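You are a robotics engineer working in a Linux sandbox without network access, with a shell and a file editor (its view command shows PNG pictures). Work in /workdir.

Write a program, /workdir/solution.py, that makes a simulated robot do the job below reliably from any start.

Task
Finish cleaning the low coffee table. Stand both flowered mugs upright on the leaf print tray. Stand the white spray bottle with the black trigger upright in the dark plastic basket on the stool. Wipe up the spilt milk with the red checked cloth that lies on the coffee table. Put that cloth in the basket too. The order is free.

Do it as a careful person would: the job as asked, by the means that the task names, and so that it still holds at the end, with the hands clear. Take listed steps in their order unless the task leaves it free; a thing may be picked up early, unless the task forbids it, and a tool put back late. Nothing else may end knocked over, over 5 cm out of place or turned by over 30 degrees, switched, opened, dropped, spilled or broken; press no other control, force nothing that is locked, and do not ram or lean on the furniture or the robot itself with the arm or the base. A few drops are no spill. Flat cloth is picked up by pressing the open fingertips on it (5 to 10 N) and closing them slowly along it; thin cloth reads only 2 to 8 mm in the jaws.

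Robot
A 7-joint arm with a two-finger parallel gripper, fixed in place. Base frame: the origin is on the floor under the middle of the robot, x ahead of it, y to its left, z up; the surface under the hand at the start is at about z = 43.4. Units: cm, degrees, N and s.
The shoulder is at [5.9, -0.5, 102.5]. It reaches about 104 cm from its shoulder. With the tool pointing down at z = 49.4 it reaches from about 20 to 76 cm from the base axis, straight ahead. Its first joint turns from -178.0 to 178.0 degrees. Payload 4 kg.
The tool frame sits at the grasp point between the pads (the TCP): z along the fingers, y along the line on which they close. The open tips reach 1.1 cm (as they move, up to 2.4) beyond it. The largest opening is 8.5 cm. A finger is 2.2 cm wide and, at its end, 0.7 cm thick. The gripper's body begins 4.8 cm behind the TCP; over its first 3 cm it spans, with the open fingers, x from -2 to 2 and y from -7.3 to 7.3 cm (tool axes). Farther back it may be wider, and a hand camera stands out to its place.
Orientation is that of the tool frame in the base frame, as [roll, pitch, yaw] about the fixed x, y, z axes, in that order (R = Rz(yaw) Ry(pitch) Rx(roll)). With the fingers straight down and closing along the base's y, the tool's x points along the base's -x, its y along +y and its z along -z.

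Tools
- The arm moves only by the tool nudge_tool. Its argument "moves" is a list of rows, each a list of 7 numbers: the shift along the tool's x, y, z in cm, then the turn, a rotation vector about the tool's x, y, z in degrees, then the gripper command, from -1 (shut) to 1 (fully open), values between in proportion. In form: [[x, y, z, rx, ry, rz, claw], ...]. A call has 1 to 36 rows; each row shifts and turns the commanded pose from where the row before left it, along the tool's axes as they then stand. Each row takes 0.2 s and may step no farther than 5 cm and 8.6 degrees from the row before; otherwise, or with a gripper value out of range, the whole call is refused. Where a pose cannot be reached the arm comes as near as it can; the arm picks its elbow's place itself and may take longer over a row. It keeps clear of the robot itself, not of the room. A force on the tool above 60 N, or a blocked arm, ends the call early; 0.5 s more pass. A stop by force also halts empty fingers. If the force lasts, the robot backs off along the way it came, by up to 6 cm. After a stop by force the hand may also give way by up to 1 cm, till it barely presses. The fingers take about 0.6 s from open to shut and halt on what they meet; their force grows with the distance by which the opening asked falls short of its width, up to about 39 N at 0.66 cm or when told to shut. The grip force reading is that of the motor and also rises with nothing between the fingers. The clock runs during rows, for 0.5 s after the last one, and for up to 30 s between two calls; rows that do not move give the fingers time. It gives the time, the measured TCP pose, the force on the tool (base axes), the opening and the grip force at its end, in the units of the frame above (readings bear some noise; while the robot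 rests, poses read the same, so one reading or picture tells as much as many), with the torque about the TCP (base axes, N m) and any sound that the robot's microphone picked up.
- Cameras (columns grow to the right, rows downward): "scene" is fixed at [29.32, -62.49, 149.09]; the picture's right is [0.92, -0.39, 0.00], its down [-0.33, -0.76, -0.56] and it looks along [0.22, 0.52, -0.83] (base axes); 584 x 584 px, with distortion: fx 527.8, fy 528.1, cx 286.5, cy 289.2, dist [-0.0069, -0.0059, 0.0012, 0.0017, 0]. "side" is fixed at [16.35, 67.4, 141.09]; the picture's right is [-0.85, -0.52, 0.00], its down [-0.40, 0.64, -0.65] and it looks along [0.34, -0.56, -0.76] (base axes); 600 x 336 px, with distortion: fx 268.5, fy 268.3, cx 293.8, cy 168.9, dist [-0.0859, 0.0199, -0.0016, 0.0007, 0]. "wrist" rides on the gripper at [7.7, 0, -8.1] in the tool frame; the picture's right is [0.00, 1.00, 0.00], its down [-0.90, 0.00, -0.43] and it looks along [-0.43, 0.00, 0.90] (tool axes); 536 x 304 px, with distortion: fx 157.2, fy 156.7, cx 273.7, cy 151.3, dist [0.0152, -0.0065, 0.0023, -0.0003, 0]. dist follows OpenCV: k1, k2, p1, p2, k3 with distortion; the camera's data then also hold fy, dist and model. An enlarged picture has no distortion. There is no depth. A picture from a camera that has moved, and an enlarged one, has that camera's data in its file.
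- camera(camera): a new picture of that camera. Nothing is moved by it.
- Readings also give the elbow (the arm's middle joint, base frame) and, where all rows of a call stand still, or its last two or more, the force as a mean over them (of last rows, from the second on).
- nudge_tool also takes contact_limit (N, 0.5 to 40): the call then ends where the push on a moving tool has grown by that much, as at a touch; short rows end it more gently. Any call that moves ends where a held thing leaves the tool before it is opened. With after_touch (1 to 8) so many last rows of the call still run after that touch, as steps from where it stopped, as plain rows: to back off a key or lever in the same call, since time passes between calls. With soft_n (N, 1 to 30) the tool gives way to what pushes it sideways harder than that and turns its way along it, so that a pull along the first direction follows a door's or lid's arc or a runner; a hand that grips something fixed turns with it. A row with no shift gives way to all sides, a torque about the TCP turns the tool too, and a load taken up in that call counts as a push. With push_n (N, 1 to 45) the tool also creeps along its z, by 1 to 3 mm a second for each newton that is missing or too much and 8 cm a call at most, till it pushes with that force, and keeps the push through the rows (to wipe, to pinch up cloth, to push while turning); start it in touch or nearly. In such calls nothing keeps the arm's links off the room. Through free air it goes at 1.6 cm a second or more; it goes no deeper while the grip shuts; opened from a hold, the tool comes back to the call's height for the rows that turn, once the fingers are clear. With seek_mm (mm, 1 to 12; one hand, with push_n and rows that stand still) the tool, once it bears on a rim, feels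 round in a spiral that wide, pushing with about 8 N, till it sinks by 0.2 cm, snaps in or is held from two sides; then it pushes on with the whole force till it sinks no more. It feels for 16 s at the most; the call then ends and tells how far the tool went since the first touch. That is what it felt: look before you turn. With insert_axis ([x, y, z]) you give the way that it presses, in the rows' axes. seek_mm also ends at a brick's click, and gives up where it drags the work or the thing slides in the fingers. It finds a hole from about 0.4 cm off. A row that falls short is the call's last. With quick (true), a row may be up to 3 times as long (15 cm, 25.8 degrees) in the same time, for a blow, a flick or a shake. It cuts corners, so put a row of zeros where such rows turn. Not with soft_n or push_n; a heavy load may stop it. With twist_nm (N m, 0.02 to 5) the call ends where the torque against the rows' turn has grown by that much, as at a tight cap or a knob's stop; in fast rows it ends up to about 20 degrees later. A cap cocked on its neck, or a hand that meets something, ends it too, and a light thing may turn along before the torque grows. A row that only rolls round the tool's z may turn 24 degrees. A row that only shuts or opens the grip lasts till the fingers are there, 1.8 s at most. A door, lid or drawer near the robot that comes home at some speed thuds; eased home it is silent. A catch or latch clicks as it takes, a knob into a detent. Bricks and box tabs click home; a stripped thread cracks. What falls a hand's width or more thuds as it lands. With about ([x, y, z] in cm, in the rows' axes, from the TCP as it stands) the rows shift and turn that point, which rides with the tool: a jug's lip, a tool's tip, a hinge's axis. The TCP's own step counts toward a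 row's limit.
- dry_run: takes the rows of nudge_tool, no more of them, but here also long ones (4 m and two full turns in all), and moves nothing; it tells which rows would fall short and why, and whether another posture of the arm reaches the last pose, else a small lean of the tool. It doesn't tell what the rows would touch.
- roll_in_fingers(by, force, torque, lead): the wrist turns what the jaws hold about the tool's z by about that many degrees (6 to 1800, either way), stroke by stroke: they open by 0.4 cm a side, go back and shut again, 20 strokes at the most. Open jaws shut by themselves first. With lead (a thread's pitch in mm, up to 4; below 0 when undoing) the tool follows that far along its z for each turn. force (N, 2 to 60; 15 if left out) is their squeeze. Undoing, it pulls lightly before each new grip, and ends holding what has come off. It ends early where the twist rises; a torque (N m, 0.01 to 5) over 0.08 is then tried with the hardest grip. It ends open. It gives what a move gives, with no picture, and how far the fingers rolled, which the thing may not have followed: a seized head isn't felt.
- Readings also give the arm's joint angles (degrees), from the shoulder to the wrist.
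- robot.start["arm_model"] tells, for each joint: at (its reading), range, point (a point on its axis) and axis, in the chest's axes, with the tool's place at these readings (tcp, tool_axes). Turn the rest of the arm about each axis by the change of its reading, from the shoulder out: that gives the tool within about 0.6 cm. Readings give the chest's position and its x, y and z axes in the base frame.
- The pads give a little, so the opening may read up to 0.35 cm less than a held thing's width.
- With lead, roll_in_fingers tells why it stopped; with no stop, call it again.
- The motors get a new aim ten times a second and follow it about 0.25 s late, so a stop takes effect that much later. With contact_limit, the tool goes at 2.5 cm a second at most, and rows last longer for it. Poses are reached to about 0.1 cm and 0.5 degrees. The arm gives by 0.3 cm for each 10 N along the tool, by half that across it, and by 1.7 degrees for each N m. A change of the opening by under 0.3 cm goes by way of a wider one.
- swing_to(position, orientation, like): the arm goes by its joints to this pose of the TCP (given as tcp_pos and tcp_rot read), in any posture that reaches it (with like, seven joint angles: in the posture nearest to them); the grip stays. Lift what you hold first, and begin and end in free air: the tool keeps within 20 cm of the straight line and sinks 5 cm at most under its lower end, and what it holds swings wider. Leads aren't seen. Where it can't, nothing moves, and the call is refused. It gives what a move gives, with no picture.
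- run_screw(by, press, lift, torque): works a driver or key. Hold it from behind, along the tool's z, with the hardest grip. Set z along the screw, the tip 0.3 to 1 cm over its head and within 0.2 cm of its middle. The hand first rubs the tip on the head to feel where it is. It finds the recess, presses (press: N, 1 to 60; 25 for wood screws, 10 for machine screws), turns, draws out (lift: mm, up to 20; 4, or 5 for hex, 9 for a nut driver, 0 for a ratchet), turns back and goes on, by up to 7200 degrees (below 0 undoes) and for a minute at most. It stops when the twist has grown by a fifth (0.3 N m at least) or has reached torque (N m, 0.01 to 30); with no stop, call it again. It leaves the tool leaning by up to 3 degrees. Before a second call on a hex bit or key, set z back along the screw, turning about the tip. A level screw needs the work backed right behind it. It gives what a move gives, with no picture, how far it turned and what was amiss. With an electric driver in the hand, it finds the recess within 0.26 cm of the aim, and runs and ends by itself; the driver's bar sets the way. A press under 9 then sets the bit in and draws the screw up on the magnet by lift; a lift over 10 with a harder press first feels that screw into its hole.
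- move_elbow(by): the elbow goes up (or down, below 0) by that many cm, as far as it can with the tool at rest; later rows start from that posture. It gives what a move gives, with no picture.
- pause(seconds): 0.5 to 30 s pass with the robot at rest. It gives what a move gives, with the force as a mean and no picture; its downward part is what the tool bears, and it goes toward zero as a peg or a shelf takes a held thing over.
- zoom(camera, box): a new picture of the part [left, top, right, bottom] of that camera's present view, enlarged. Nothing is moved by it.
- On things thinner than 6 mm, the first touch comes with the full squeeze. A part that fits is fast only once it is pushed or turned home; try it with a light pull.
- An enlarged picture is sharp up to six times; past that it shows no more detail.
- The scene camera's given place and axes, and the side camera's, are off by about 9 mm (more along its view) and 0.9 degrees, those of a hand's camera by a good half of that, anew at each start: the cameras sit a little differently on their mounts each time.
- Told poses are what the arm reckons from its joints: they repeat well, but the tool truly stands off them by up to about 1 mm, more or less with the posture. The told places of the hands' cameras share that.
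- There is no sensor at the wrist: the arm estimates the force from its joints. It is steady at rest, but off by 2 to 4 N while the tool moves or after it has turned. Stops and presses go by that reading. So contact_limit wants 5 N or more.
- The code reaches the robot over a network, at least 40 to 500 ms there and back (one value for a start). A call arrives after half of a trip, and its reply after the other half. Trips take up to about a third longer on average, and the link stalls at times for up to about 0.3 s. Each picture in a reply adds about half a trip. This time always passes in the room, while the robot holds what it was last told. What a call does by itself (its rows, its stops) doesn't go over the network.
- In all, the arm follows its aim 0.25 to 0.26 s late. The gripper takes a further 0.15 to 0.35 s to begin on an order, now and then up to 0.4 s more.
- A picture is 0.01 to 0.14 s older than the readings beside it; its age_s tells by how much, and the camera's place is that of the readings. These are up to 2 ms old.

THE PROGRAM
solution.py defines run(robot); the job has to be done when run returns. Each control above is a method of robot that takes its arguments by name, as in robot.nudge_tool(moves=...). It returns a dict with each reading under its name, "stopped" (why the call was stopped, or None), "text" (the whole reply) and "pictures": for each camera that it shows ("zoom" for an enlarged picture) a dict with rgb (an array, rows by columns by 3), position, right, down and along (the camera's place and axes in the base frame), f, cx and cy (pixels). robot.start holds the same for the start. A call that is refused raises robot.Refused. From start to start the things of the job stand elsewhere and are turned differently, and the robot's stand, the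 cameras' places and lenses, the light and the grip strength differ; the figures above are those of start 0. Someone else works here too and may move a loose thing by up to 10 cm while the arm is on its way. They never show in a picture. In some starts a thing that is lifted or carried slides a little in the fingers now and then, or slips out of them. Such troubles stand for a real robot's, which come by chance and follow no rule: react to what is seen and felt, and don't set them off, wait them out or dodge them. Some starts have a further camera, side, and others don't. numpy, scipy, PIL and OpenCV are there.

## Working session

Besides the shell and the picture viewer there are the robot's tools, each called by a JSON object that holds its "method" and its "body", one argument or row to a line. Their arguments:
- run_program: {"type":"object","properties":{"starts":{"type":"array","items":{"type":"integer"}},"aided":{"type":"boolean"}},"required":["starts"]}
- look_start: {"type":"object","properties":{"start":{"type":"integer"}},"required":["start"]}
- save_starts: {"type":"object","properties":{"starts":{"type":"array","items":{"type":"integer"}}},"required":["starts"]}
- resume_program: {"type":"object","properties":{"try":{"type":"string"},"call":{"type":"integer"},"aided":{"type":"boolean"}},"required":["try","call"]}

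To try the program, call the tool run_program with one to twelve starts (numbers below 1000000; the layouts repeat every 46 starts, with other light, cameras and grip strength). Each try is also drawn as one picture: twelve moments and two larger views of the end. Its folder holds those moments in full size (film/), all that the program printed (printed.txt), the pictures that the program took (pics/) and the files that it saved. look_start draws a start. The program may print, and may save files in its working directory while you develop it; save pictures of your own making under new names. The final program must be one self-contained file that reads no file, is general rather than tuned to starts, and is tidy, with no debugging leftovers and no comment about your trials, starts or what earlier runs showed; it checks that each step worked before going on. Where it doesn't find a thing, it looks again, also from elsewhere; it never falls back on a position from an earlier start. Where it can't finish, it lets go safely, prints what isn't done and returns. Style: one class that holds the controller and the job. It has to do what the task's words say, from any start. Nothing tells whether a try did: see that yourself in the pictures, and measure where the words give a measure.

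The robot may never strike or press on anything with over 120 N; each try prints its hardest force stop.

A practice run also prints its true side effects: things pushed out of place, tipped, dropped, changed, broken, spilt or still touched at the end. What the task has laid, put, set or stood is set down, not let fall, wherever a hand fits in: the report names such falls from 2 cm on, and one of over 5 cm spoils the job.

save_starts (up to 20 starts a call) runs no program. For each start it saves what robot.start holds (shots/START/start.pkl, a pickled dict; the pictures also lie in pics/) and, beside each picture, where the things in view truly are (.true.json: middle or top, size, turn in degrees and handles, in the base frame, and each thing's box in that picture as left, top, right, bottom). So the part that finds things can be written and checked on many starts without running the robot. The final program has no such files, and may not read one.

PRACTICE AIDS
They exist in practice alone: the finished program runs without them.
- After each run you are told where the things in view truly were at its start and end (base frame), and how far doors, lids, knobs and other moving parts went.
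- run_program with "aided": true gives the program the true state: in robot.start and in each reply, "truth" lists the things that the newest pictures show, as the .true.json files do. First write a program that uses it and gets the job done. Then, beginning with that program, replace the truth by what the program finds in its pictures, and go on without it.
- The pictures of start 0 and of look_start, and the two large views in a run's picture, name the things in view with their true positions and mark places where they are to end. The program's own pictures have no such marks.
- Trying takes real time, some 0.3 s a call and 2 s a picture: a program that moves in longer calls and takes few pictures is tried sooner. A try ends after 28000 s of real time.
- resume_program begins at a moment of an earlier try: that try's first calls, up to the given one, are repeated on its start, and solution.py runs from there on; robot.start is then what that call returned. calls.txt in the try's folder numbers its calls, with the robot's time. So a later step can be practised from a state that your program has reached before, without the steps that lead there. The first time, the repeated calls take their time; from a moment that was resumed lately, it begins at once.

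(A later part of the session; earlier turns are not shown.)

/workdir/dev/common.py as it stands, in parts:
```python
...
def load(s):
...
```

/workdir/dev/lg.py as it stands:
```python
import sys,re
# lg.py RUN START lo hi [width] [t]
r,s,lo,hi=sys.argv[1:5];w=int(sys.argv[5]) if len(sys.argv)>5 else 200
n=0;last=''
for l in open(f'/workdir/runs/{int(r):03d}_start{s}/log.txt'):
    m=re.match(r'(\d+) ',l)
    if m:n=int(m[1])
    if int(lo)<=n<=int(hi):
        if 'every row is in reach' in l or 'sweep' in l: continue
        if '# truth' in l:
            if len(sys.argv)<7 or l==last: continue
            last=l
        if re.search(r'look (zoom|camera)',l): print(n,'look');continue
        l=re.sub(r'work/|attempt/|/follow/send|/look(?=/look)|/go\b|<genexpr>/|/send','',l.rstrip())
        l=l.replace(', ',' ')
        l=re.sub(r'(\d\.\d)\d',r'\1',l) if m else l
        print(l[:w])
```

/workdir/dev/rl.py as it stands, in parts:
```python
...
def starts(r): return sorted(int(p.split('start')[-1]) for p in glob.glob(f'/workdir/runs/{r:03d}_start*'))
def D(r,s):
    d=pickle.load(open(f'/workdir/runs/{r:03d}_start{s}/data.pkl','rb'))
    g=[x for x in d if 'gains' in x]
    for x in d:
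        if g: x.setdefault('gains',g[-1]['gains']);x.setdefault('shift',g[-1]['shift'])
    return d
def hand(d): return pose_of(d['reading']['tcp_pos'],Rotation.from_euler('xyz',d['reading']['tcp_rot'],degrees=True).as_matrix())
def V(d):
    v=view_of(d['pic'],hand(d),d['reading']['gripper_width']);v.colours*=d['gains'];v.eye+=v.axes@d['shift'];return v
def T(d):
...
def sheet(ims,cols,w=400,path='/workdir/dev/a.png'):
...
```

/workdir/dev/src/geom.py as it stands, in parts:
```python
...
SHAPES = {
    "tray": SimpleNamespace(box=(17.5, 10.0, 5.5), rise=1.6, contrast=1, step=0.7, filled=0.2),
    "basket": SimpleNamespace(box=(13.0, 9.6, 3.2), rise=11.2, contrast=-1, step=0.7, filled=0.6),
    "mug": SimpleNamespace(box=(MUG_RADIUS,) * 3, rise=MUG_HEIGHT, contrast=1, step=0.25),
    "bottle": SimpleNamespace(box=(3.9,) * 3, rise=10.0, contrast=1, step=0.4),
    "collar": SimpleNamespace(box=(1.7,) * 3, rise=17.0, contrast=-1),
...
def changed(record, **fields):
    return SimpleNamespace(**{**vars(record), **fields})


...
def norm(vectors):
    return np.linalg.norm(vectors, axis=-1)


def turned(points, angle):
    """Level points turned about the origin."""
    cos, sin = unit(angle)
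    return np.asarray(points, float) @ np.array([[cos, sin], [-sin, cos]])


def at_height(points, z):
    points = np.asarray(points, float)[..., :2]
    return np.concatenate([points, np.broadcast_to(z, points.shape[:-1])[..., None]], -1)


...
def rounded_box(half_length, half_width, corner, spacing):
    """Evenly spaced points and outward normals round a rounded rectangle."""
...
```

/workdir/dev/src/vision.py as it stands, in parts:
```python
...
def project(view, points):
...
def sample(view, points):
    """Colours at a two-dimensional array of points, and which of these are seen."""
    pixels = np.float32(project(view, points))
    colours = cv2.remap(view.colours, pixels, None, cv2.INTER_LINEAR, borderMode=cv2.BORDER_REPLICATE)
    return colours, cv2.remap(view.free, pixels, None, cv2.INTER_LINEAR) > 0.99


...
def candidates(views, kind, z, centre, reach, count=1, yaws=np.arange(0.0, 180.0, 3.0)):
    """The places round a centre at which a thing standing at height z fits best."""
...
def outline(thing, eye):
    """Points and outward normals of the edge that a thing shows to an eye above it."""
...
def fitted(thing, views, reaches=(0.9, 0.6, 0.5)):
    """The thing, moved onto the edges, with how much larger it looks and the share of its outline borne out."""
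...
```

```bash
cd /workdir && cat dev/src/vision.py dev/src/devlog.py dev/src/devrun.py; cat dev/rl.py
```

```text
# ---------------------------------------------------------------- pictures

def view_of(picture, hand, opening):
    """A picture of the hand's camera, with the part that the fingers hide marked."""
    view = SimpleNamespace(
        eye=np.array(picture["position"], float),
        axes=np.stack([picture[name] for name in ("right", "down", "along")], 1),
        focal=np.array([picture["f"], picture.get("fy", picture["f"])]),
        middle=np.array([picture["cx"], picture["cy"]]),
        lens=picture.get("dist", np.zeros(5)),
        colours=cv2.GaussianBlur(np.float32(picture["rgb"]), (0, 0), 0.6),
        free=np.ones(picture["rgb"].shape[:2], np.float32))
    half, tip = opening / 2, 2.6 - 1.3 * (opening / FULL_OPENING) ** 2
    pad = [(1.3, half - 0.2, tip), (1.3, half + 1.0, tip), (1.3, half - 0.2, tip - 5), (1.3, half + 1.6, tip - 4)]
    link = [(2.0, half, tip - 4.2), (2.0, half + 2.6, tip - 5.4), (2.0, 0.0, -7.0), (2.0, 6.5, -8.0)]
    for part in (pad, link):
        for side in (1, -1):
            corners = np.array([(front * x, side * y, z) for x, y, z in part for front in (1, -1)])
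            hide(view, hand[:3] + corners @ axes(hand).T)
    return view


def project(view, points):
    local = (np.asarray(points) - view.eye) @ view.axes
    depth = np.maximum(local[..., 2], 0.05 * norm(local))
    x, y = local[..., 0] / depth, local[..., 1] / depth
    k1, k2, p1, p2, k3 = view.lens
    square = np.minimum(x * x + y * y, 4.0)
    scale = 1 + square * (k1 + square * (k2 + square * k3)) + 2 * (p1 * y + p2 * x)
    return np.stack([x * scale + p2 * square, y * scale + p1 * square], -1) * view.focal + view.middle


def hide(view, corners):
    """Mark what lies behind a convex body as unseen."""
    cv2.fillConvexPoly(view.free, cv2.convexHull(np.int32(project(view, corners).round())), 0.0)


def sample(view, points):
    """Colours at a two-dimensional array of points, and which of these are seen."""
    pixels = np.float32(project(view, points))
    colours = cv2.remap(view.colours, pixels, None, cv2.INTER_LINEAR, borderMode=cv2.BORDER_REPLICATE)
    return colours, cv2.remap(view.free, pixels, None, cv2.INTER_LINEAR) > 0.99


def cells_round(centre, reach, step):
    ticks = step * np.arange(-int(reach / step), int(reach / step) + 1)
    return np.stack(np.meshgrid(centre[0] + ticks, centre[1] + ticks, indexing="ij"), -1)


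def mean_of(views, cells, z, measure):
    """A measure of the colours on a level plane, averaged over views, the steepest counting most."""
    points = at_height(cells, z)
    total, weights = 0.0, 0.02
    for view in views:
        colours, seen = sample(view, points)
        weight = cv2.erode(np.uint8(seen), np.ones((5, 5))) * ((view.eye[2] - z) / norm(points - view.eye)) ** 4
        total, weights = total + np.atleast_3d(measure(colours)) * weight[..., None], weights + weight
    return np.float32(total / weights[..., None]).squeeze()


def darkest(views, cells, z):
    """The darkest colour that views show at each cell, which leaves out glare, and how many see it."""
    points = at_height(cells, z)
    colours, seen = map(np.array, zip(*(sample(view, points) for view in views)))
    seen &= np.array([norm(cells - view.eye[:2]) < 1.6 * (view.eye[2] - z) for view in views])
    choice = np.where(seen, colours[..., 2], np.inf).argmin(0)
    return np.take_along_axis(colours, choice[None, ..., None], 0)[0], seen.sum(0)


def patches(mask):
    """The connected parts of a mask, the largest first."""
    labels, count = ndimage.label(mask)
    return sorted((labels == k + 1 for k in range(count)), key=np.sum, reverse=True)


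# ---------------------------------------------------------------- colours

def warmth(colours):
    return np.log((colours[..., 0] + 6.0) / (colours[..., 2] + 6.0))


def redness(colours):
    """High for the cloth, wet or dry, and low for wood, whether or not it shines."""
    return np.log(colours + 8.0) @ np.float32([1.0, -1.55, 0.55])


def is_white(colours):
    return (colours[..., 2] > 85) & (warmth(colours) < 0.09)


def is_black(colours):
    return (colours.max(-1) < 60) & (abs(colours[..., 0] - colours[..., 2]) < 13)


def is_wood(colours):
    return (warmth(colours) > 0.45) & (colours[..., 0] > 24)


def is_cloth(colours):
    return (redness(colours) > 0.17) & (colours[..., 0] > 1.2 * colours[..., 1] + 5) & (warmth(colours) < 1.0)


def colour_gains(views):
    """Gains that bring the floor, the commonest pale thing in sight, to its proper colour."""
    colours = np.concatenate([view.colours[::3, ::3].reshape(-1, 3) for view in views])
    level = np.percentile(colours[:, 1], 90)
    pale = colours[colours[:, 1] > 0.6 * level]
    return np.float32(FLOOR_COLOUR / np.median(pale / pale[:, 1:2], 0) / level)


# ---------------------------------------------------------------- finding things

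def find_table(views):
    """The rectangle round the large stretches of wood."""
    cells = cells_round((45.0, 0.0), 100.0, 0.5)
    wood = mean_of(views, cells, TABLE_Z, lambda colours: is_wood(cv2.blur(colours, (3, 3)))) > 0.5
    wood = ndimage.binary_opening(wood, np.ones((5, 5)))
    parts = patches(ndimage.maximum_filter(wood, 21))
    if not parts or (wood & parts[0]).sum() < 6000:
        return None
    centre, size, yaw = cv2.minAreaRect(np.float32(cells[wood & parts[0]]))
    return SimpleNamespace(xy=np.array(centre), yaw=yaw, half=np.array(size) / 2)


def edge_directions(colours):
    """Directions in which a picture gets paler; short where it hardly does."""
    slope = np.stack(np.gradient(cv2.GaussianBlur(np.log(colours[..., 2] + 12), (0, 0), 1.0)), -1)
    return slope / (norm(slope)[..., None] + 0.08)


def box_scores(views, kind, z, cells, step, yaws):
    """How well the tray or the basket fits at each cell, and at which of these turns."""
    shape = SHAPES[kind]
    field = mean_of(views, cells, z + shape.rise, edge_directions)
    points, normals = rounded_box(*shape.box, step / 2)
    half = int(norm(points).max() / step) + 1
    scores = []
    for yaw in yaws:
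        kernel = np.zeros((2 * half + 1, 2 * half + 1, 2), np.float32)
        rows, columns = np.int32((turned(points, yaw) / step).round() + half).T
        np.add.at(kernel, (rows, columns), -shape.contrast * turned(normals, yaw) / len(points))
        scores.append(sum(cv2.filter2D(field[..., k], -1, kernel[..., k]) for k in (0, 1)))
    filling = mean_of(views, cells, z + shape.rise, is_white if shape.contrast > 0 else is_black)
    filling = ndimage.uniform_filter(filling, int(2 * shape.box[1] / step))
    return np.max(scores, 0) * np.minimum(filling / shape.filled, 1.0), yaws[np.argmax(scores, 0)]


def mug_scores(views, z, cells, step):
    """How well a thin bright ring of a mug's size fits round each cell."""
    def ring(colours):
        shade = cv2.GaussianBlur(colours[..., 1], (0, 0), 0.12 / step)
        total = 0.0
        for way in unit(np.arange(0, 360, 15)):
            inner, rim, outer = (np.roll(shade, -np.int32((way * (MUG_RADIUS + out) / step).round()), (0, 1))
                                 for out in (-0.95, -0.2, 0.55))
            total = total + ((rim - np.maximum(inner, outer)) / 16).clip(-0.3, 1.0) / 24
        return ndimage.maximum_filter(total, 3) * 0.9 + total * 0.1
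    return mean_of(views, cells, z + MUG_HEIGHT, ring)


def bottle_scores(views, z, cells, step):
    """How well a white body under a black head fits at each cell."""
    levels = [(2.0, is_white, 6.0), (9.0, is_white, 6.0), (16.5, is_black, 2.5), (19.5, is_black, 1.5)]
    shares = [ndimage.uniform_filter(mean_of(views, cells, z + rise, colour), int(size / step))
              for rise, colour, size in levels]
    return np.sqrt(np.prod(shares, 0).clip(0))


def candidates(views, kind, z, centre, reach, count=1, yaws=np.arange(0.0, 180.0, 3.0)):
    """The places round a centre at which a thing standing at height z fits best."""
    shape = SHAPES[kind]
    step, apart = (shape.step, 1.5 * shape.box[1]) if reach > 30 else (shape.step / 2, 0.6 * shape.box[1])
    cells = cells_round(centre, reach + shape.box[0] + 1, step)
    if kind in ("tray", "basket"):
        scores, yaws = box_scores(views, kind, z, cells, step, yaws)
    else:
        scores = (mug_scores if kind == "mug" else bottle_scores)(views, z, cells, step)
        yaws = np.zeros_like(scores)
    scores, found = np.where(norm(cells - centre) <= reach, scores, -1.0), []
    for _ in range(count):
        at = np.unravel_index(scores.argmax(), scores.shape)
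        found.append(SimpleNamespace(kind=kind, xy=cells[at], yaw=yaws[at], z=z, score=scores[at]))
        scores[norm(cells - cells[at]) < apart] = -1.0
    return found


def outline(thing, eye):
    """Points and outward normals of the edge that a thing shows to an eye above it."""
    shape = SHAPES[thing.kind]
    points, normals = (turned(part, thing.yaw) for part in rounded_box(*shape.box, 0.2 + shape.box[0] / 40))
    points = at_height(thing.xy + points, thing.z + shape.rise)
    if thing.kind == "bottle":
        foot = at_height(thing.xy + BOTTLE_RADIUS * normals, thing.z + 1.0)
        upper, lower = (((p - eye)[:, :2] * normals).sum(1) / (eye[2] - p[:, 2]) for p in (points, foot))
        points = np.where((lower > upper)[:, None], foot, points)
    return points, normals


def edges_near(view, thing, reach):
    """The outline in a view: points, normals, how far out the edge shows, and where it is clear."""
    points, normals = outline(thing, view.eye)
    offsets = np.linspace(-reach, reach, 61)
    colours, seen = sample(view, points[:, None] + offsets[:, None] * at_height(normals, 0.0)[:, None])
    shade = np.sqrt(colours[..., 1])
    if thing.kind == "basket":
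        shade = np.minimum.accumulate(shade[:, ::-1], axis=1)[:, ::-1]  # leaves out the shine on the rim
    fall = -SHAPES[thing.kind].contrast * ndimage.gaussian_filter1d(shade, 3.0, order=1)
    best = (fall * (1 - 0.5 * (offsets / reach) ** 2)).argmax(1)
    seen = seen.all(1)
    return points[seen], normals[seen], offsets[best][seen], fall.max(1)[seen] > 0.05


def fitted(thing, views, reaches=(0.9, 0.6, 0.5)):
    """The thing, moved onto the edges, with how much larger it looks and the share of its outline borne out."""
    for reach in reaches:
        points, normals, offsets, clear = map(np.concatenate, zip(*(edges_near(v, thing, reach) for v in views)))
        if clear.sum() < 12:
            return changed(thing, support=0.0, growth=0.0)
        lever = (turned(points[:, :2] - thing.xy, 90) * normals).sum(1)
        slopes, shift = np.c_[normals, np.radians(lever), np.ones(len(lever))], np.zeros(4)
        for tolerance in reach * np.array([1.0, 0.5, 0.3, 0.2, 0.2]):
            weighted = slopes.T * clear / (1 + ((offsets - slopes @ shift) / tolerance) ** 2) ** 2
            shift = np.linalg.solve(weighted @ slopes + np.diag([0.05, 0.05, 0.01, 2.0]), weighted @ offsets)
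        borne_out = clear & (abs(offsets - slopes @ shift) < 0.3 * reach)
        thing = changed(thing, xy=thing.xy + shift[:2], yaw=thing.yaw + shift[2],
                        growth=shift[3], support=borne_out.mean())
    return thing


def camera_shift(views, mug):
    """How far the camera sits off its told place, in its own axes, from views of one mug's
    rim from different sides; None if they don't agree."""
    rows, sides = [], []
    for view in views:
        rim = fitted(candidates([view], "mug", mug.z, mug.xy, 4.0)[0], [view])
        if rim.support < 0.6:
            return None
        sight = at_height(rim.xy, mug.z + MUG_HEIGHT) - view.eye
        rows.append(np.c_[np.eye(3)[:, :2], -view.axes])
        sides.append(view.eye + sight * MUG_RADIUS / (MUG_RADIUS + rim.growth) - UP * (mug.z + MUG_HEIGHT))
    rows, sides = np.vstack(rows), np.concatenate(sides)
    solution = np.linalg.lstsq(rows, sides, rcond=None)[0]
    return solution[2:] if abs(rows @ solution - sides).max() < 0.35 else None


def handle_direction(views, mug):
    """The direction in which a cream-coloured bar stands out from the rim."""
    angles = np.arange(0.0, 360.0, 2.0)
    scores = 0.0
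    for view in views:
        strips = []
        for across in (-1.15, 0.0, 1.15):
            bar = np.array([(out, across, rise) for out, rise in ((4.6, 7.4), (5.2, 7.5), (5.8, 7.4), (6.4, 7.0), (6.9, 6.2))])
            points = np.array([at_height(mug.xy + turned(bar[:, :2], a), mug.z + bar[:, 2]) for a in angles])
            colours, seen = sample(view, points)
            strips.append(colours @ [-1.2, 3.4, -1.2])
        scores = scores + ((strips[1] - np.maximum(strips[0], strips[2])).clip(-20, 60) * seen).mean(1)
    return angles[ndimage.gaussian_filter1d(scores, 2.0, mode="wrap").argmax()]


def nozzle_direction(views, bottle):
    """The direction in which the longer end of the bottle's dark head points."""
    angles = np.arange(0.0, 360.0, 1.0)
    scores = 0.0
    for view in views:
        strips = []
        for across in (-1.5, -0.6, 0.6, 1.5):
            bar = np.array([(out, across) for out in np.arange(-3.0, 6.1, 0.3)])
            colours, seen = sample(view, at_height([bottle.xy + turned(bar, a) for a in angles], bottle.z + 20.6))
            red, green, blue = np.moveaxis(colours, -1, 0)
            strips.append(((110 - green) / 40).clip(0, 1) * ((16 - red + blue) / 12).clip(0, 1) * seen)
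        scores = scores + (strips[1] + strips[2] - 0.7 * (strips[0] + strips[3])).mean(1)
    return angles[ndimage.gaussian_filter1d(scores, 3.0, mode="wrap").argmax()]


def sightings(views, known, reach):
    """The upright things like a known one that close views show near its place, the clearest first."""
    kind, found = known.kind, []
    least_score, least_support = (0.45, 0.66) if kind == "mug" else (0.1, 0.45)
    yaws = known.yaw + np.arange(-48.0, 49.0, 3.0)
    for thing in candidates(views, kind, known.z, known.xy, reach, 12 if kind == "bottle" else 4, yaws):
        if thing.score < least_score:
            break
        thing = fitted(thing, views, (2.0, 1.2, 0.7, 0.5) if kind == "bottle" else (0.9, 0.6, 0.5))
        if thing.support > least_support and abs(thing.growth) < (0.25 if kind in ("mug", "bottle") else 0.6):
            if kind in ("mug", "bottle"):
                thing.yaw = (handle_direction if kind == "mug" else nozzle_direction)(views, thing)
            found.append(thing)
    return sorted(found, key=lambda thing: -thing.support - (kind != "bottle") * 2 * thing.score)


def has_moved(thing, before):
    turn = abs(wrap(2 * (thing.yaw - before.yaw))) / 2 if thing.kind in ("tray", "basket") else 0.0
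    return norm(thing.xy - before.xy) > (1.4 if thing.kind == "basket" else 0.7) or turn > 6


def bottle_lean(views, bottle):
    """How far the bottle leans, told by where its collar is seen from above."""
    collar = fitted(changed(bottle, kind="collar"), views, (0.9, 0.6, 0.4, 0.3))
    if collar.support < 0.25:
        return 90.0
    return np.degrees(np.arctan2(norm(collar.xy - bottle.xy), SHAPES["collar"].rise - SHAPES["bottle"].rise))


def cloth_cells(views, cells, z):
    """Which cells of a level plane show the checked cloth."""
    shares = mean_of(views, cells, z, lambda colours: is_cloth(cv2.GaussianBlur(colours, (0, 0), 1.2)))
    return ndimage.binary_opening(cv2.blur(shares, (5, 5)) > 0.45, np.ones((3, 3)))


def find_cloth(views, centre, reach, z=TABLE_Z + 0.3, least_area=35.0):
    """The cloth as it lies: its middle, the points it covers, and how far each is from its hem."""
    cells = cells_round(centre, reach, 0.4)
    parts = patches(cloth_cells(views, cells, z))
    if not parts or parts[0].sum() * 0.4 ** 2 < least_area:
        return None
    mask = ndimage.binary_fill_holes(parts[0])
    depth = 0.4 * ndimage.distance_transform_edt(mask)
    return SimpleNamespace(kind="cloth", xy=cells[mask].mean(0), yaw=0.0, points=cells[mask], depth=depth[mask])


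def find_milk(views, centre, reach, table, things):
    """The points of the table that two or more views all show white, where none of the things stands."""
    step = 0.4 if reach > 30 else 0.15
    cells = cells_round(centre, reach, step)
    colours, count = darkest(views, cells, TABLE_Z + 0.1)
    mask = is_white(colours) & (count > 1) & (inset(cells, table, table.half) > 1.0)
    for thing in things:
        mask &= inset(cells, thing, SHAPES[thing.kind].box) < -2.0
    points = cells[ndimage.binary_opening(mask, np.ones((3, 3)))]
    return SimpleNamespace(kind="milk", points=points, area=len(points) * step ** 2)


def find_spill(views, table, things):
    """The place on the whole table with the most milk round it."""
    milk = find_milk(views, table.xy, 65, table, things)
    if milk.area < 5:
        return None
    return changed(milk, xy=max(milk.points, key=lambda point: (norm(milk.points - point) < 4).sum()))

import pickle, sys as _sys, time as _time
class Spy:
    def __init__(s, robot):
        s._r = robot; s.start = robot.start; s.Refused = robot.Refused
        s.f = open('log.txt', 'w'); s.D = []; s.last = robot.start; s.n = 0; s.seen = {}
        for c, p in robot.start.get('pictures', {}).items(): s.keep('start_' + c, p, robot.start, c)
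    def keep(s, tag, p, o, cam):
        s.D.append(dict(n=s.n, tag=tag, cam=cam, pic=dict(p), reading={k: v for k, v in s.last.items() if k not in ('pictures', 'truth')}, truth=o.get('truth')))
    def note(s, *a):
        print('   #', *a, file=s.f, flush=True)
    def __getattr__(s, name):
        def call(**kw):
            fr = _sys._getframe(1); st = []
            while fr and fr.f_code.co_name != 'run':
                st.append(fr.f_code.co_name); fr = fr.f_back
            tag = '/'.join(st[::-1])
            try: o = getattr(s._r, name)(**kw)
            except s.Refused as e:
                print('REFUSED', name, tag, e, file=s.f, flush=True); raise
            s.n += 1
            opt = {k: v for k, v in kw.items() if k not in ('moves', 'position', 'orientation', 'like')}
            if 'tcp_pos' in o and name != 'camera':
                s.last = o
                known = ('time', 'tcp_', 'force', 'moment', 'gripper_', 'joint', 'elbow', 'chest')
                extra = [l for l in o['text'].split('\n') if not l.startswith(known)]
                print(s.n, tag, len(kw.get('moves', [])), opt or '', 't', o['time'], o['tcp_pos'], o['tcp_rot'], 'F', o['force'], 'w', o['gripper_width'], o['gripper_force'], 'j', [round(j) for j in o['joint angles']], '|'.join(extra), file=s.f, flush=True)
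            else:
                print(s.n, tag, name, opt, o['text'][:200] if name == 'dry_run' else '', file=s.f, flush=True)
            for c, p in o.get('pictures', {}).items(): s.keep(tag, p, o, kw.get('camera', c))
            return o
        return call
    def close(s):
        pickle.dump(s.D, open('data.pkl', 'wb'))

class Dev(TableCleaner):
    """adds logging of the truth and outside pictures; behaviour is the same"""
    def __init__(s, robot):
        s.cams = robot.start.get('pictures', {}); s.T = {}
        super().__init__(robot)
    def peek(s, P, rad, cam='scene'):
        if cam not in s.cams: return
        c=s.cams[cam];d=np.array(P)-c['position'];z=d@c['along']
        u=np.array([c['f']*(d@c['right'])/z+c['cx'],c['f']*(d@c['down'])/z+c['cy']]);r=rad*c['f']/z;H,W=c['rgb'].shape[:2]
        try: s.robot.zoom(camera=cam,box=[int(max(0,u[0]-r)),int(max(0,u[1]-r)),int(min(W,u[0]+r)),int(min(H,u[1]+r))])
        except s.robot.Refused: pass
    def truth(s):
        out=[]
        for t in (s.robot.D[-1]['truth'] or []):
            k={'flowered mug':'mug','spray bottle':'bottle','leaf print tray':'tray','plastic basket':'basket','checked cloth':'cloth'}.get(t['name'])
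            if not k: continue
            th=SimpleNamespace(kind=k,xy=np.array(t.get('centre',t.get('top')))[:2],yaw=t.get('yaw',0)+{'bottle':180,'basket':90}.get(k,0),z=t.get('foot_top_z',[43.4])[0],tilt=t.get('tilt',0))
            if k=='mug': th.xy=th.xy-1.95*unit(th.yaw)
            out.append(th)
        return out
    def look(s,*a):
        v=s.lastview=super().look(*a)
        T=s.truth()
        if T: s.robot.note('truth',' '.join('%s(%.1f %.1f %.1f y%d t%d)'%(t.kind[:3],*t.xy,t.z,t.yaw,t.tilt) for t in T))
        return v
    def recognise(s,thing,view,*a):
        b=thing.xy.copy();ok=super().recognise(thing,view,*a)
        T=[t for t in s.truth() if t.kind==thing.kind];e=''
        if T:
            t=min(T,key=lambda t:norm(t.xy-thing.xy));k=1 if thing.kind in('mug','bottle') else 2
            e='ERR %.2f %.0f'%(norm(t.xy-thing.xy),wrap(k*(thing.yaw-t.yaw))/k)
        s.robot.note('SEE',thing.kind,ok,thing.xy.round(1),round(thing.yaw),'moved %.1f'%norm(thing.xy-b),'score %.2f sup %.2f g %.2f'%(thing.score,getattr(thing,'support',0),getattr(thing,'growth',0)),'held' if s.load else '',e)
        s.robot.D[-1].update(gains=s.gains,shift=s.camera_shift.copy(),thing=changed(thing),prior=b)
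        return ok
    def best_of(s,options,way):
        h=super().best_of(options,way);c=[c for c,x in options if x is h][0]
        s.robot.note('best',round(c,1),'of',round(min(c for c,x in options),1),h.round(1));return h
    def calibrate(s,m):
        ok=super().calibrate(m);s.robot.note('CAL',ok,s.camera_shift.round(2),s.gains.round(2));return ok
    def milk_left(s):
        m=super().milk_left();s.robot.note('MILK',round(m.area,2));s.robot.D[-1].update(gains=s.gains,shift=s.camera_shift.copy(),spill=s.spill,table=s.table,things=[changed(t) for t in s.standing()]);return m
    def touch_down(s,z):
        r=super().touch_down(z);s.robot.note('TOUCH',s.load.thing.kind if s.load else '',round(s.aim[2]-z,2));return r
    def glance(s,t):
        r=super().glance(t);v=s.lastview;f=fitted(t,[v])
        T=[x for x in s.truth() if x.kind==t.kind];e=''
        if T: e='ERR %.2f'%min(norm(x.xy-f.xy) for x in T)
        s.robot.note('GLANCE',t.kind,bool(r),'sup %.2f shift %.2f turn %.1f g %.2f'%(f.support,norm(f.xy-t.xy),f.yaw-t.yaw,f.growth),e)
        s.robot.D[-1].update(gains=s.gains,shift=s.camera_shift.copy(),thing=changed(t),prior=t.xy)
        return r
    def cloth_is_stowed(s):
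        r=super().cloth_is_stowed();s.robot.note('STOWED',r);return r
    def steps(s):
        s.robot.note('TIE',s.tie,'mugs touch',[s.touches_cloth(m) for m in s.mugs]);return super().steps()
    def let_go(s):
        s.robot.note('TROUBLE',_sys.exc_info()[1]);super().let_go()
    def release(s,*a):
        if s.load.thing.kind!='mug': s.peek(s.aim[:3]-[0,0,8],20)
        super().release(*a)
def run(robot):
    spy=Spy(robot)
    try: Dev(spy).work()
    finally: spy.close()
# run-data helpers (Spy format)
import pickle,glob,re,sys
exec(open('/workdir/dev/src/geom.py').read()+open('/workdir/dev/src/vision.py').read())
def starts(r): return sorted(int(p.split('start')[-1]) for p in glob.glob(f'/workdir/runs/{r:03d}_start*'))
def D(r,s):
    d=pickle.load(open(f'/workdir/runs/{r:03d}_start{s}/data.pkl','rb'))
    g=[x for x in d if 'gains' in x]
    for x in d:
        if g: x.setdefault('gains',g[-1]['gains']);x.setdefault('shift',g[-1]['shift'])
    return d
def hand(d): return pose_of(d['reading']['tcp_pos'],Rotation.from_euler('xyz',d['reading']['tcp_rot'],degrees=True).as_matrix())
def V(d):
    v=view_of(d['pic'],hand(d),d['reading']['gripper_width']);v.colours*=d['gains'];v.eye+=v.axes@d['shift'];return v
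def T(d):
    out=[]
    for t in (d['truth'] or []):
        k={'flowered mug':'mug','spray bottle':'bottle','leaf print tray':'tray','plastic basket':'basket','checked cloth':'cloth'}.get(t['name'])
        if not k: continue
        th=SimpleNamespace(kind=k,xy=np.array(t.get('centre',t.get('top')))[:2],yaw=t.get('yaw',0)+{'bottle':180,'basket':90}.get(k,0),z=t.get('foot_top_z',[43.4])[0],tilt=t.get('tilt',0))
        if k=='mug': th.xy=th.xy-1.95*unit(th.yaw)
        if k=='basket': th.z=BASKET_FLOOR_Z
        if k=='tray': th.z=TABLE_Z
        out.append(th)
    return out
def sheet(ims,cols,w=400,path='/workdir/dev/a.png'):
    out=[]
    for im in ims:
        im=np.atleast_3d(im);im=np.uint8(np.clip(im*(255 if im.dtype==bool else 1),0,255));im=np.repeat(im,3//im.shape[2],2)
        k=w/im.shape[1];out.append(cv2.resize(im,(w,int(im.shape[0]*k)),interpolation=cv2.INTER_AREA))
    h=max(i.shape[0] for i in out);out=[np.pad(i,((0,h-i.shape[0]+2),(0,2),(0,0)),constant_values=60) for i in out]
    while len(out)%cols: out.append(out[0]*0)
    cv2.imwrite(path,np.vstack([np.hstack(out[i:i+cols]) for i in range(0,len(out),cols)])[...,::-1])
```

```bash
cd /workdir && python3 dev/lg.py 20 10 48 110 150 | grep -v "look$" | grep -v "# best" | head -60
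```

```text
48 survey/inspect/hover/go_over 4  t 77.3 [54.8 -36.5 80.0] [-179.8 -15.8 -36.6] F [5.6 0.1 -2.8] w 8.5 0.1 j [-43 46 -10 88 14 30 -10]
   # SEE basket False [ 59.  -39.6] 88 moved 0.0 score 0.70 sup 0.80 g -0.34
66 survey/inspect/hover/go_over 29  t 110.6 [55.2 -36.0 79.8] [-180.0 -15.8 -36.1] F [2.2 -0.5 -3.3] w 8.5 0.0 j [-34 46 3 89 -5 30 4]
   # SEE basket False [ 59.4 -39.2] 90 moved 0.0 score 0.51 sup 0.00 g 0.00
69 survey/inspect/hover/go_over 12  t 114.9 [92.8 -15.1 78.8] [-179.8 -31.9 -10.2] F [2.3 -1.6 -1.4] w 8.5 0.1 j [-10 77 2 25 -2 46 0]
   # SEE basket False [109.8 -18.2] 93 moved 0.0 score 0.39 sup 0.00 g 0.00
72 survey/inspect/hover/go_over 9  t 118.4 [88.7 15.0 79.4] [179.9 -24.0 10.4] F [2.1 -3.1 -2.5] w 8.5 0.1 j [10 75 0 26 0 55 0]
   # SEE basket False [114.   19.6] 3 moved 0.0 score 0.31 sup 0.00 g 0.00
90 survey/inspect/hover/go_over 15  t 149.1 [53.9 -35.3 80.0] [179.7 -15.9 -36.4] F [2.5 -3.0 -2.4] w 8.5 0.0 j [-33 44 6 92 -8 28 7]
   # SEE basket False [ 58.  -38.5] 90 moved 0.0 score 0.57 sup 0.00 g 0.00
93 survey/inspect/hover/go_over 11  t 153.1 [90.9 -20.7 79.0] [179.8 -31.8 -13.6] F [1.7 -0.4 -1.4] w 8.5 0.0 j [-13 75 5 29 -6 44 2]
   # SEE basket False [102.8 -23.8] 93 moved 0.0 score 0.41 sup 0.00 g 0.00
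96 survey/inspect/hover/go_over 6  t 156.0 [98.4 -3.9 78.8] [-179.9 -40.1 -2.8] F [2.9 -1.6 -1.9] w 8.5 0.1 j [-2 82 4 19 -5 39 1]
   # SEE basket False [102.1  -4.2] 93 moved 0.0 score 0.30 sup 0.00 g 0.00
   # TROUBLE not all the things of the job are in sight
98 let_go/let_go/grip 5  t 158.4 [98.4 -4.0 78.8] [-179.9 -40.1 -2.8] F [2.4 -1.9 -1.6] w 8.5 0.0 j [-2 82 4 19 -5 39 1] mean force: [2.4 -1.9 -1.4]
99 let_go/let_go 3  t 159.8 [98.4 -4.0 78.8] [-179.9 -40.1 -2.8] F [3.0 -2.1 -1.4] w 8.5 0.2 j [-2 82 4 19 -5 39 1] mean force: [2.6 -2.1 -1.5]
```

```bash
cd /workdir/dev && cat > t2.py <<'E'
exec(open('rl.py').read())
ims=[]
for s in starts(20):
    d=D(20,s)
    n=0
    for x in d:
        if 'thing' in x and x['thing'].kind=='basket' and 'glance' not in x['tag']:
            v=V(x);k=changed(x['thing'],xy=x['prior'])
            yaws = k.yaw + np.arange(-48.0, 49.0, 3.0)
            c=candidates([v],'basket',k.z,k.xy,14,1,yaws)[0]
            f=fitted(c,[v])
            print(s,x['n'],x['tag'][:30],c.xy.round(1),'sc %.2f'%c.score,f.xy.round(1),round(f.yaw),'sup %.2f g %.2f'%(f.support,f.growth))
            if s==10 and n<5 and n in (0,3,4):
                im=np.uint8(v.colours.clip(0,255)*1.0).copy()
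                p,_=outline(f,v.eye)
                for u in project(v,p): cv2.circle(im,tuple(np.int32(u)),1,(255,0,0),-1)
                ims.append(im)
            n+=1
            if n>6:break
sheet(ims,3,600)
E
python3 t2.py
```

```text
2 37 work/attempt/survey/inspect/lo [ 62.9 -32.9] sc 0.78 [ 63.  -32.8] 106 sup 0.44 g -0.15
2 40 work/attempt/survey/inspect/lo [ 62.9 -31.8] sc 0.75 [ 63.  -32.3] 104 sup 0.80 g 0.09
2 43 work/attempt/survey/inspect/lo [ 63. -33.] sc 0.77 [ 63.  -32.8] 106 sup 0.44 g -0.14
2 46 work/attempt/survey/inspect/lo [  0.3 -18.9] sc 0.09 [  0.1 -18.7] 135 sup 0.14 g 0.00
2 64 work/attempt/survey/inspect/lo [ 62.9 -32.9] sc 0.78 [ 63.  -32.8] 106 sup 0.43 g -0.14
2 67 work/attempt/survey/inspect/lo [114.  -18.6] sc 0.08 [113.8 -18.8] 91 sup 0.24 g -0.08
2 70 work/attempt/survey/inspect/lo [115.   -9.1] sc 0.07 [115.2  -8.9] 88 sup 0.18 g -0.12
6 37 work/attempt/survey/inspect/lo [ 59.8 -36.8] sc 0.74 [ 59.8 -36.5] 97 sup 0.84 g -0.30
6 43 work/attempt/put_away/locate/< [ 59.8 -36.8] sc 0.73 [ 59.7 -36.5] 97 sup 0.84 g -0.30
6 64 work/attempt/put_away/locate/< [ 59.7 -36.8] sc 0.73 [ 59.8 -36.5] 97 sup 0.83 g -0.30
6 172 work/attempt/stow_cloth/cloth_ [ 59.8 -36.8] sc 0.73 [ 59.8 -36.5] 97 sup 0.84 g -0.30
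6 176 work/attempt/put_away/locate/< [ 59.8 -36.9] sc 0.73 [ 59.8 -36.5] 97 sup 0.83 g -0.30
7 37 work/attempt/survey/inspect/lo [  7.3 -70.7] sc 0.72 [  7.2 -70.8] 135 sup 0.71 g 0.04
7 43 work/attempt/put_away/locate/< [  7.5 -70.4] sc 0.60 [  7.2 -70.8] 135 sup 0.68 g 0.05
7 64 work/attempt/put_away/locate/< [  7.6 -70.4] sc 0.71 [  7.5 -70.5] 137 sup 0.35 g -0.00
7 171 work/attempt/stow_cloth/cloth_ [  7.6 -70.4] sc 0.72 [  7.5 -70.5] 138 sup 0.40 g -0.01
7 174 work/attempt/stow_cloth/cloth_ [  7.6 -70. ] sc 0.77 [  7.7 -70.2] 135 sup 0.86 g 0.13
7 177 work/attempt/stow_cloth/cloth_ [  7.  -70.9] sc 0.75 [  7.2 -70.8] 135 sup 0.74 g 0.06
7 181 work/attempt/put_away/locate/< [  7.5 -70.5] sc 0.73 [  7.2 -70.8] 135 sup 0.62 g 0.04
8 37 work/attempt/survey/inspect/lo [ 67.8 -35. ] sc 0.81 [ 68.1 -34.8] 169 sup 0.77 g -0.27
8 61 work/attempt/put_away/locate/< [ 67.8 -35.1] sc 0.81 [ 68.1 -34.9] 169 sup 0.76 g -0.27
8 82 work/attempt/put_away/locate/< [ 67.7 -34.9] sc 0.80 [ 67.9 -34.5] 169 sup 0.66 g 0.02
8 196 work/attempt/stow_cloth/cloth_ [ 67.9 -34.9] sc 0.80 [ 68.  -34.8] 169 sup 0.70 g -0.25
8 200 work/attempt/put_away/locate/< [ 68.  -34.8] sc 0.80 [ 68.1 -34.9] 169 sup 0.74 g -0.28
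10 37 work/attempt/survey/inspect/lo [ 59.8 -39.9] sc 0.70 [ 59.7 -39.6] 85 sup 0.40 g -0.06
10 40 work/attempt/survey/inspect/lo [ 15.3 -15.8] sc 0.16 [ 15.5 -15. ] -8 sup 0.20 g 0.05
10 43 work/attempt/survey/inspect/lo [ 62.2 -32.6] sc 0.52 [ 62.2 -32.9] 93 sup 0.48 g 0.16
10 46 work/attempt/survey/inspect/lo [ 59.  -39.9] sc 0.69 [ 59.  -39.6] 88 sup 0.80 g -0.34
10 49 work/attempt/survey/inspect/lo [ 59.7 -40. ] sc 0.67 [ 59.6 -39.7] 85 sup 0.39 g -0.08
10 67 work/attempt/survey/inspect/lo [ 59.8 -39.9] sc 0.68 [ 59.6 -39.6] 85 sup 0.37 g -0.09
10 70 work/attempt/survey/inspect/lo [114.7 -21.3] sc 0.13 [114.8 -21.1] 88 sup 0.11 g -0.05
11 37 work/attempt/survey/inspect/lo [ 9.7 63. ] sc 0.74 [ 9.8 62.8] 132 sup 0.84 g -0.33
11 43 work/attempt/put_away/locate/< [ 9.8 62.8] sc 0.74 [ 9.8 62.8] 132 sup 0.80 g -0.34
11 64 work/attempt/put_away/locate/< [ 9.8 63.2] sc 0.70 [ 9.9 62.9] 132 sup 0.78 g -0.32
11 165 work/attempt/stow_cloth/cloth_ [ 9.9 62.9] sc 0.70 [ 9.9 62.8] 132 sup 0.75 g -0.32
11 169 work/attempt/put_away/locate/< [ 9.9 62.8] sc 0.68 [ 9.9 62.8] 132 sup 0.77 g -0.33
13 38 work/attempt/survey/inspect/lo [ 65.  -32.6] sc 0.76 [ 65.  -32.6] 171 sup 0.50 g -0.17
13 143 work/attempt/put_away/locate/< [ 64.9 -32.6] sc 0.78 [ 65.  -32.5] 170 sup 0.63 g -0.14
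13 168 work/attempt/put_away/locate/< [ 65.  -32.8] sc 0.77 [ 65.1 -32.4] 170 sup 0.68 g -0.11
13 174 work/attempt/stow_cloth/cloth_ [ 65.1 -32.7] sc 0.79 [ 65.  -32.4] 170 sup 0.66 g -0.12
13 196 work/attempt/put_away/locate/< [ 65.  -32.8] sc 0.78 [ 65.1 -32.4] 170 sup 0.65 g -0.13
26 37 work/attempt/survey/inspect/lo [ 52.4 -10.5] sc 0.74 [ 52.4 -10.9] 3 sup 0.71 g 0.03
26 156 work/attempt/put_away/locate/< [ 52.4 -10.6] sc 0.76 [ 52.3 -10.9] 3 sup 0.50 g 0.04
26 172 work/attempt/put_away/set_down [52.3 -9.2] sc 0.54 [52.3 -8.8] 2 sup 0.57 g 0.09
26 184 work/attempt/put_away/locate/< [ 52.6 -10.6] sc 0.77 [ 52.4 -10.7] 3 sup 0.80 g -0.06
26 190 work/attempt/stow_cloth/cloth_ [ 52.4 -10.7] sc 0.77 [ 52.4 -10.9] 3 sup 0.53 g 0.04
26 212 work/attempt/put_away/locate/< [ 52.4 -10.6] sc 0.77 [ 52.3 -10.9] 3 sup 0.58 g 0.02
```

View /workdir/dev/a.png

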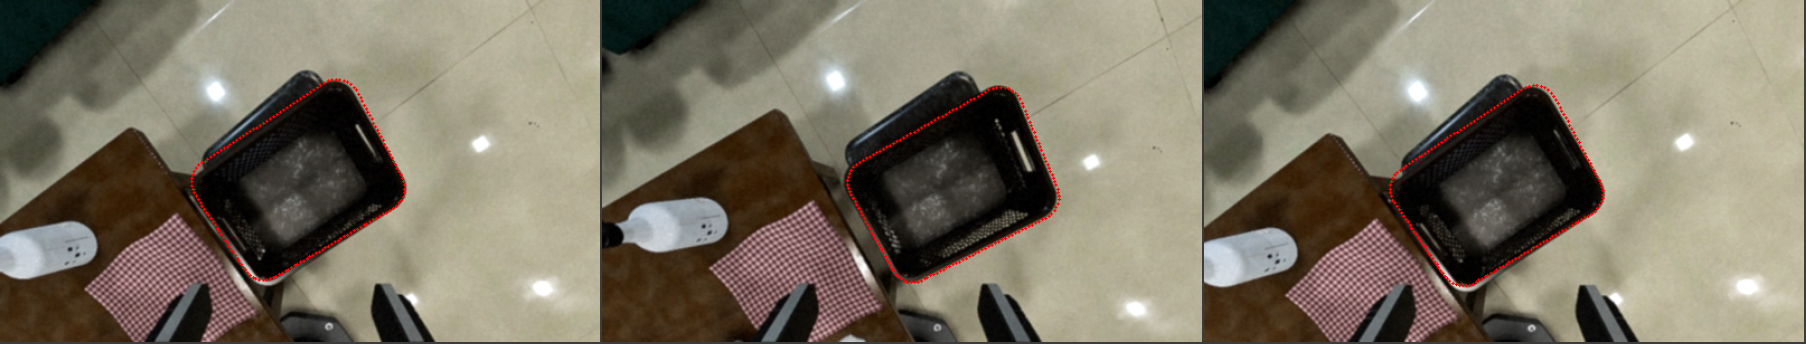

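```bash
cd /workdir/dev && ls ../shots/10 ../shots/10/pics ../runs/020_start10 | head -30; python3 -c "
import json;print(json.load(open('/workdir/shots/10/pics/000_scene.true.json')))" | head -c 2500; nproc; free -g | head -2; df -h /workdir | tail -1
```

```text
../runs/020_start10:
calls.txt
data.pkl
film
film.png
log.txt
pics
printed.txt
solution.py

../shots/10:
pics
start.pkl

../shots/10/pics:
000_scene.json
000_scene.png
000_scene.true.json
000_side.json
000_side.png
000_side.true.json
000_wrist.json
000_wrist.png
000_wrist.true.json
{'time_s': 0.0, 'things': [{'name': 'flowered mug', 'centre': [37.2, 56.3, 47.7], 'size': [11.2, 7.3, 8.5], 'yaw': -126.0, 'tilt': 0, 'foot_top_z': [43.4, 51.9], 'handles': [[34.3, 52.3, 48.2]], 'box': [385, 180, 422, 214]}, {'name': 'leaf print tray', 'top': [70.1, 48.6, 43.7], 'size': [27.0, 13.6], 'yaw': 151.0}, {'name': 'flowered mug', 'centre': [50.3, 12.5, 47.7], 'size': [11.2, 7.3, 8.5], 'yaw': -84.0, 'tilt': 0, 'foot_top_z': [43.4, 51.9], 'handles': [[50.8, 7.7, 48.2]], 'box': [315, 254, 350, 294]}, {'name': 'spray bottle', 'centre': [77.0, 2.9, 52.0], 'size': [8.8, 8.8, 17.2], 'yaw': -90.0, 'tilt': 0, 'foot_top_z': [43.4, 60.6], 'box': [359, 331, 403, 389]}, {'name': 'plastic basket', 'top': [59.2, -39.4, 45.3], 'size': [14.6, 21.4], 'yaw': 178.0}, {'name': 'checked cloth', 'centre': [56.8, -5.0, 43.5], 'corners': [[69.8, -17.5, 43.5], [68.9, 8.3, 43.5], [43.2, 8.2, 43.5], [43.6, -17.7, 43.5]], 'top_z': 43.9, 'own_corners': [[43.2, 8.2, 43.5], [43.6, -17.7, 43.5], [69.8, -17.5, 43.5], [68.9, 8.3, 43.5]], 'lies_open': 1.0, 'box': [220, 283, 369, 401]}, {'name': 'plastic basket', 'centre': [59.2, -39.4, 50.7], 'size': [19.6, 26.4, 11.5], 'yaw': 178.0, 'tilt': 0, 'foot_top_z': [45.0, 56.5], 'handles': [[59.7, -26.7, 55.8], [58.7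, -52.1, 55.8]], 'box': [81, 331, 245, 479]}]}
2
               total        used        free      shared  buff/cache   available
Mem:               3           0           2           0           0           3
/dev/vda        252G  4.4G   77G   6% /
```

```bash
cd /workdir/dev && cat > mkb.py <<'E'
exec(open('rl.py').read())
import json
def truth0(s,name):
    for c in('scene','side','wrist'):
        try: J=json.load(open(f'/workdir/shots/{s}/pics/000_{c}.true.json'))
        except FileNotFoundError: continue
        for t in J['things']:
            if t['name']==name and 'top' in t: return np.array(t['top'][:2]),t['yaw']+(90 if 'basket' in name else 0)
B=[]
for r in(18,19,20):
  for s in starts(r):
    d=D(r,s);seen=[]
    for x in d:
        if 'thing' in x and x['thing'].kind in('basket','tray'):
            k=x['thing'].kind
            tt=[t for t in T(x) if t.kind==k]
            tr=(tt[0].xy,tt[0].yaw) if tt else truth0(s,{'basket':'plastic basket','tray':'leaf print tray'}[k])
            if tr is None or norm(x['prior']-tr[0])>14: continue
            key=(k,tuple((hand(x)/3).round()),'survey' in x['tag'],'stow' in x['tag'])
            if key in seen: continue
            seen.append(key)
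            x.update(run=r,start=s,true=tr,kind=k);B.append(x)
pickle.dump(B,open('bb.pkl','wb'));print(len(B))
E
python3 mkb.py; cat > t2.py <<'E'
exec(open('rl.py').read())
B=[x for x in pickle.load(open('bb.pkl','rb')) if x['kind']=='basket' and x['reading']['gripper_width']>8]
# profile of edge offsets at the true pose
ims=[];last=None
for x in B:
    if (x['start'])==last: continue
    last=x['start']
    v=V(x);t=changed(x['thing'],xy=x['true'][0],yaw=x['true'][1])
    g=np.stack(np.meshgrid(np.arange(-16,16,.08),np.arange(-13,13,.08)),-1)
    c,_=sample(v,at_height(t.xy+turned(g,t.yaw),56.5))
    im=np.uint8((255*(c/255)**.5).clip(0,255)).copy()
    p,_=rounded_box(*SHAPES['basket'].box,1.0)
    for u in p: cv2.circle(im,(int((u[0]+16)/.08),int((u[1]+13)/.08)),1,(255,0,0),-1)
    cv2.putText(im,str(x['start']),(5,25),0,.8,(255,255,0),2);ims.append(im)
sheet(ims[:20],5,390)
E
python3 t2.py
```

```text
183
```

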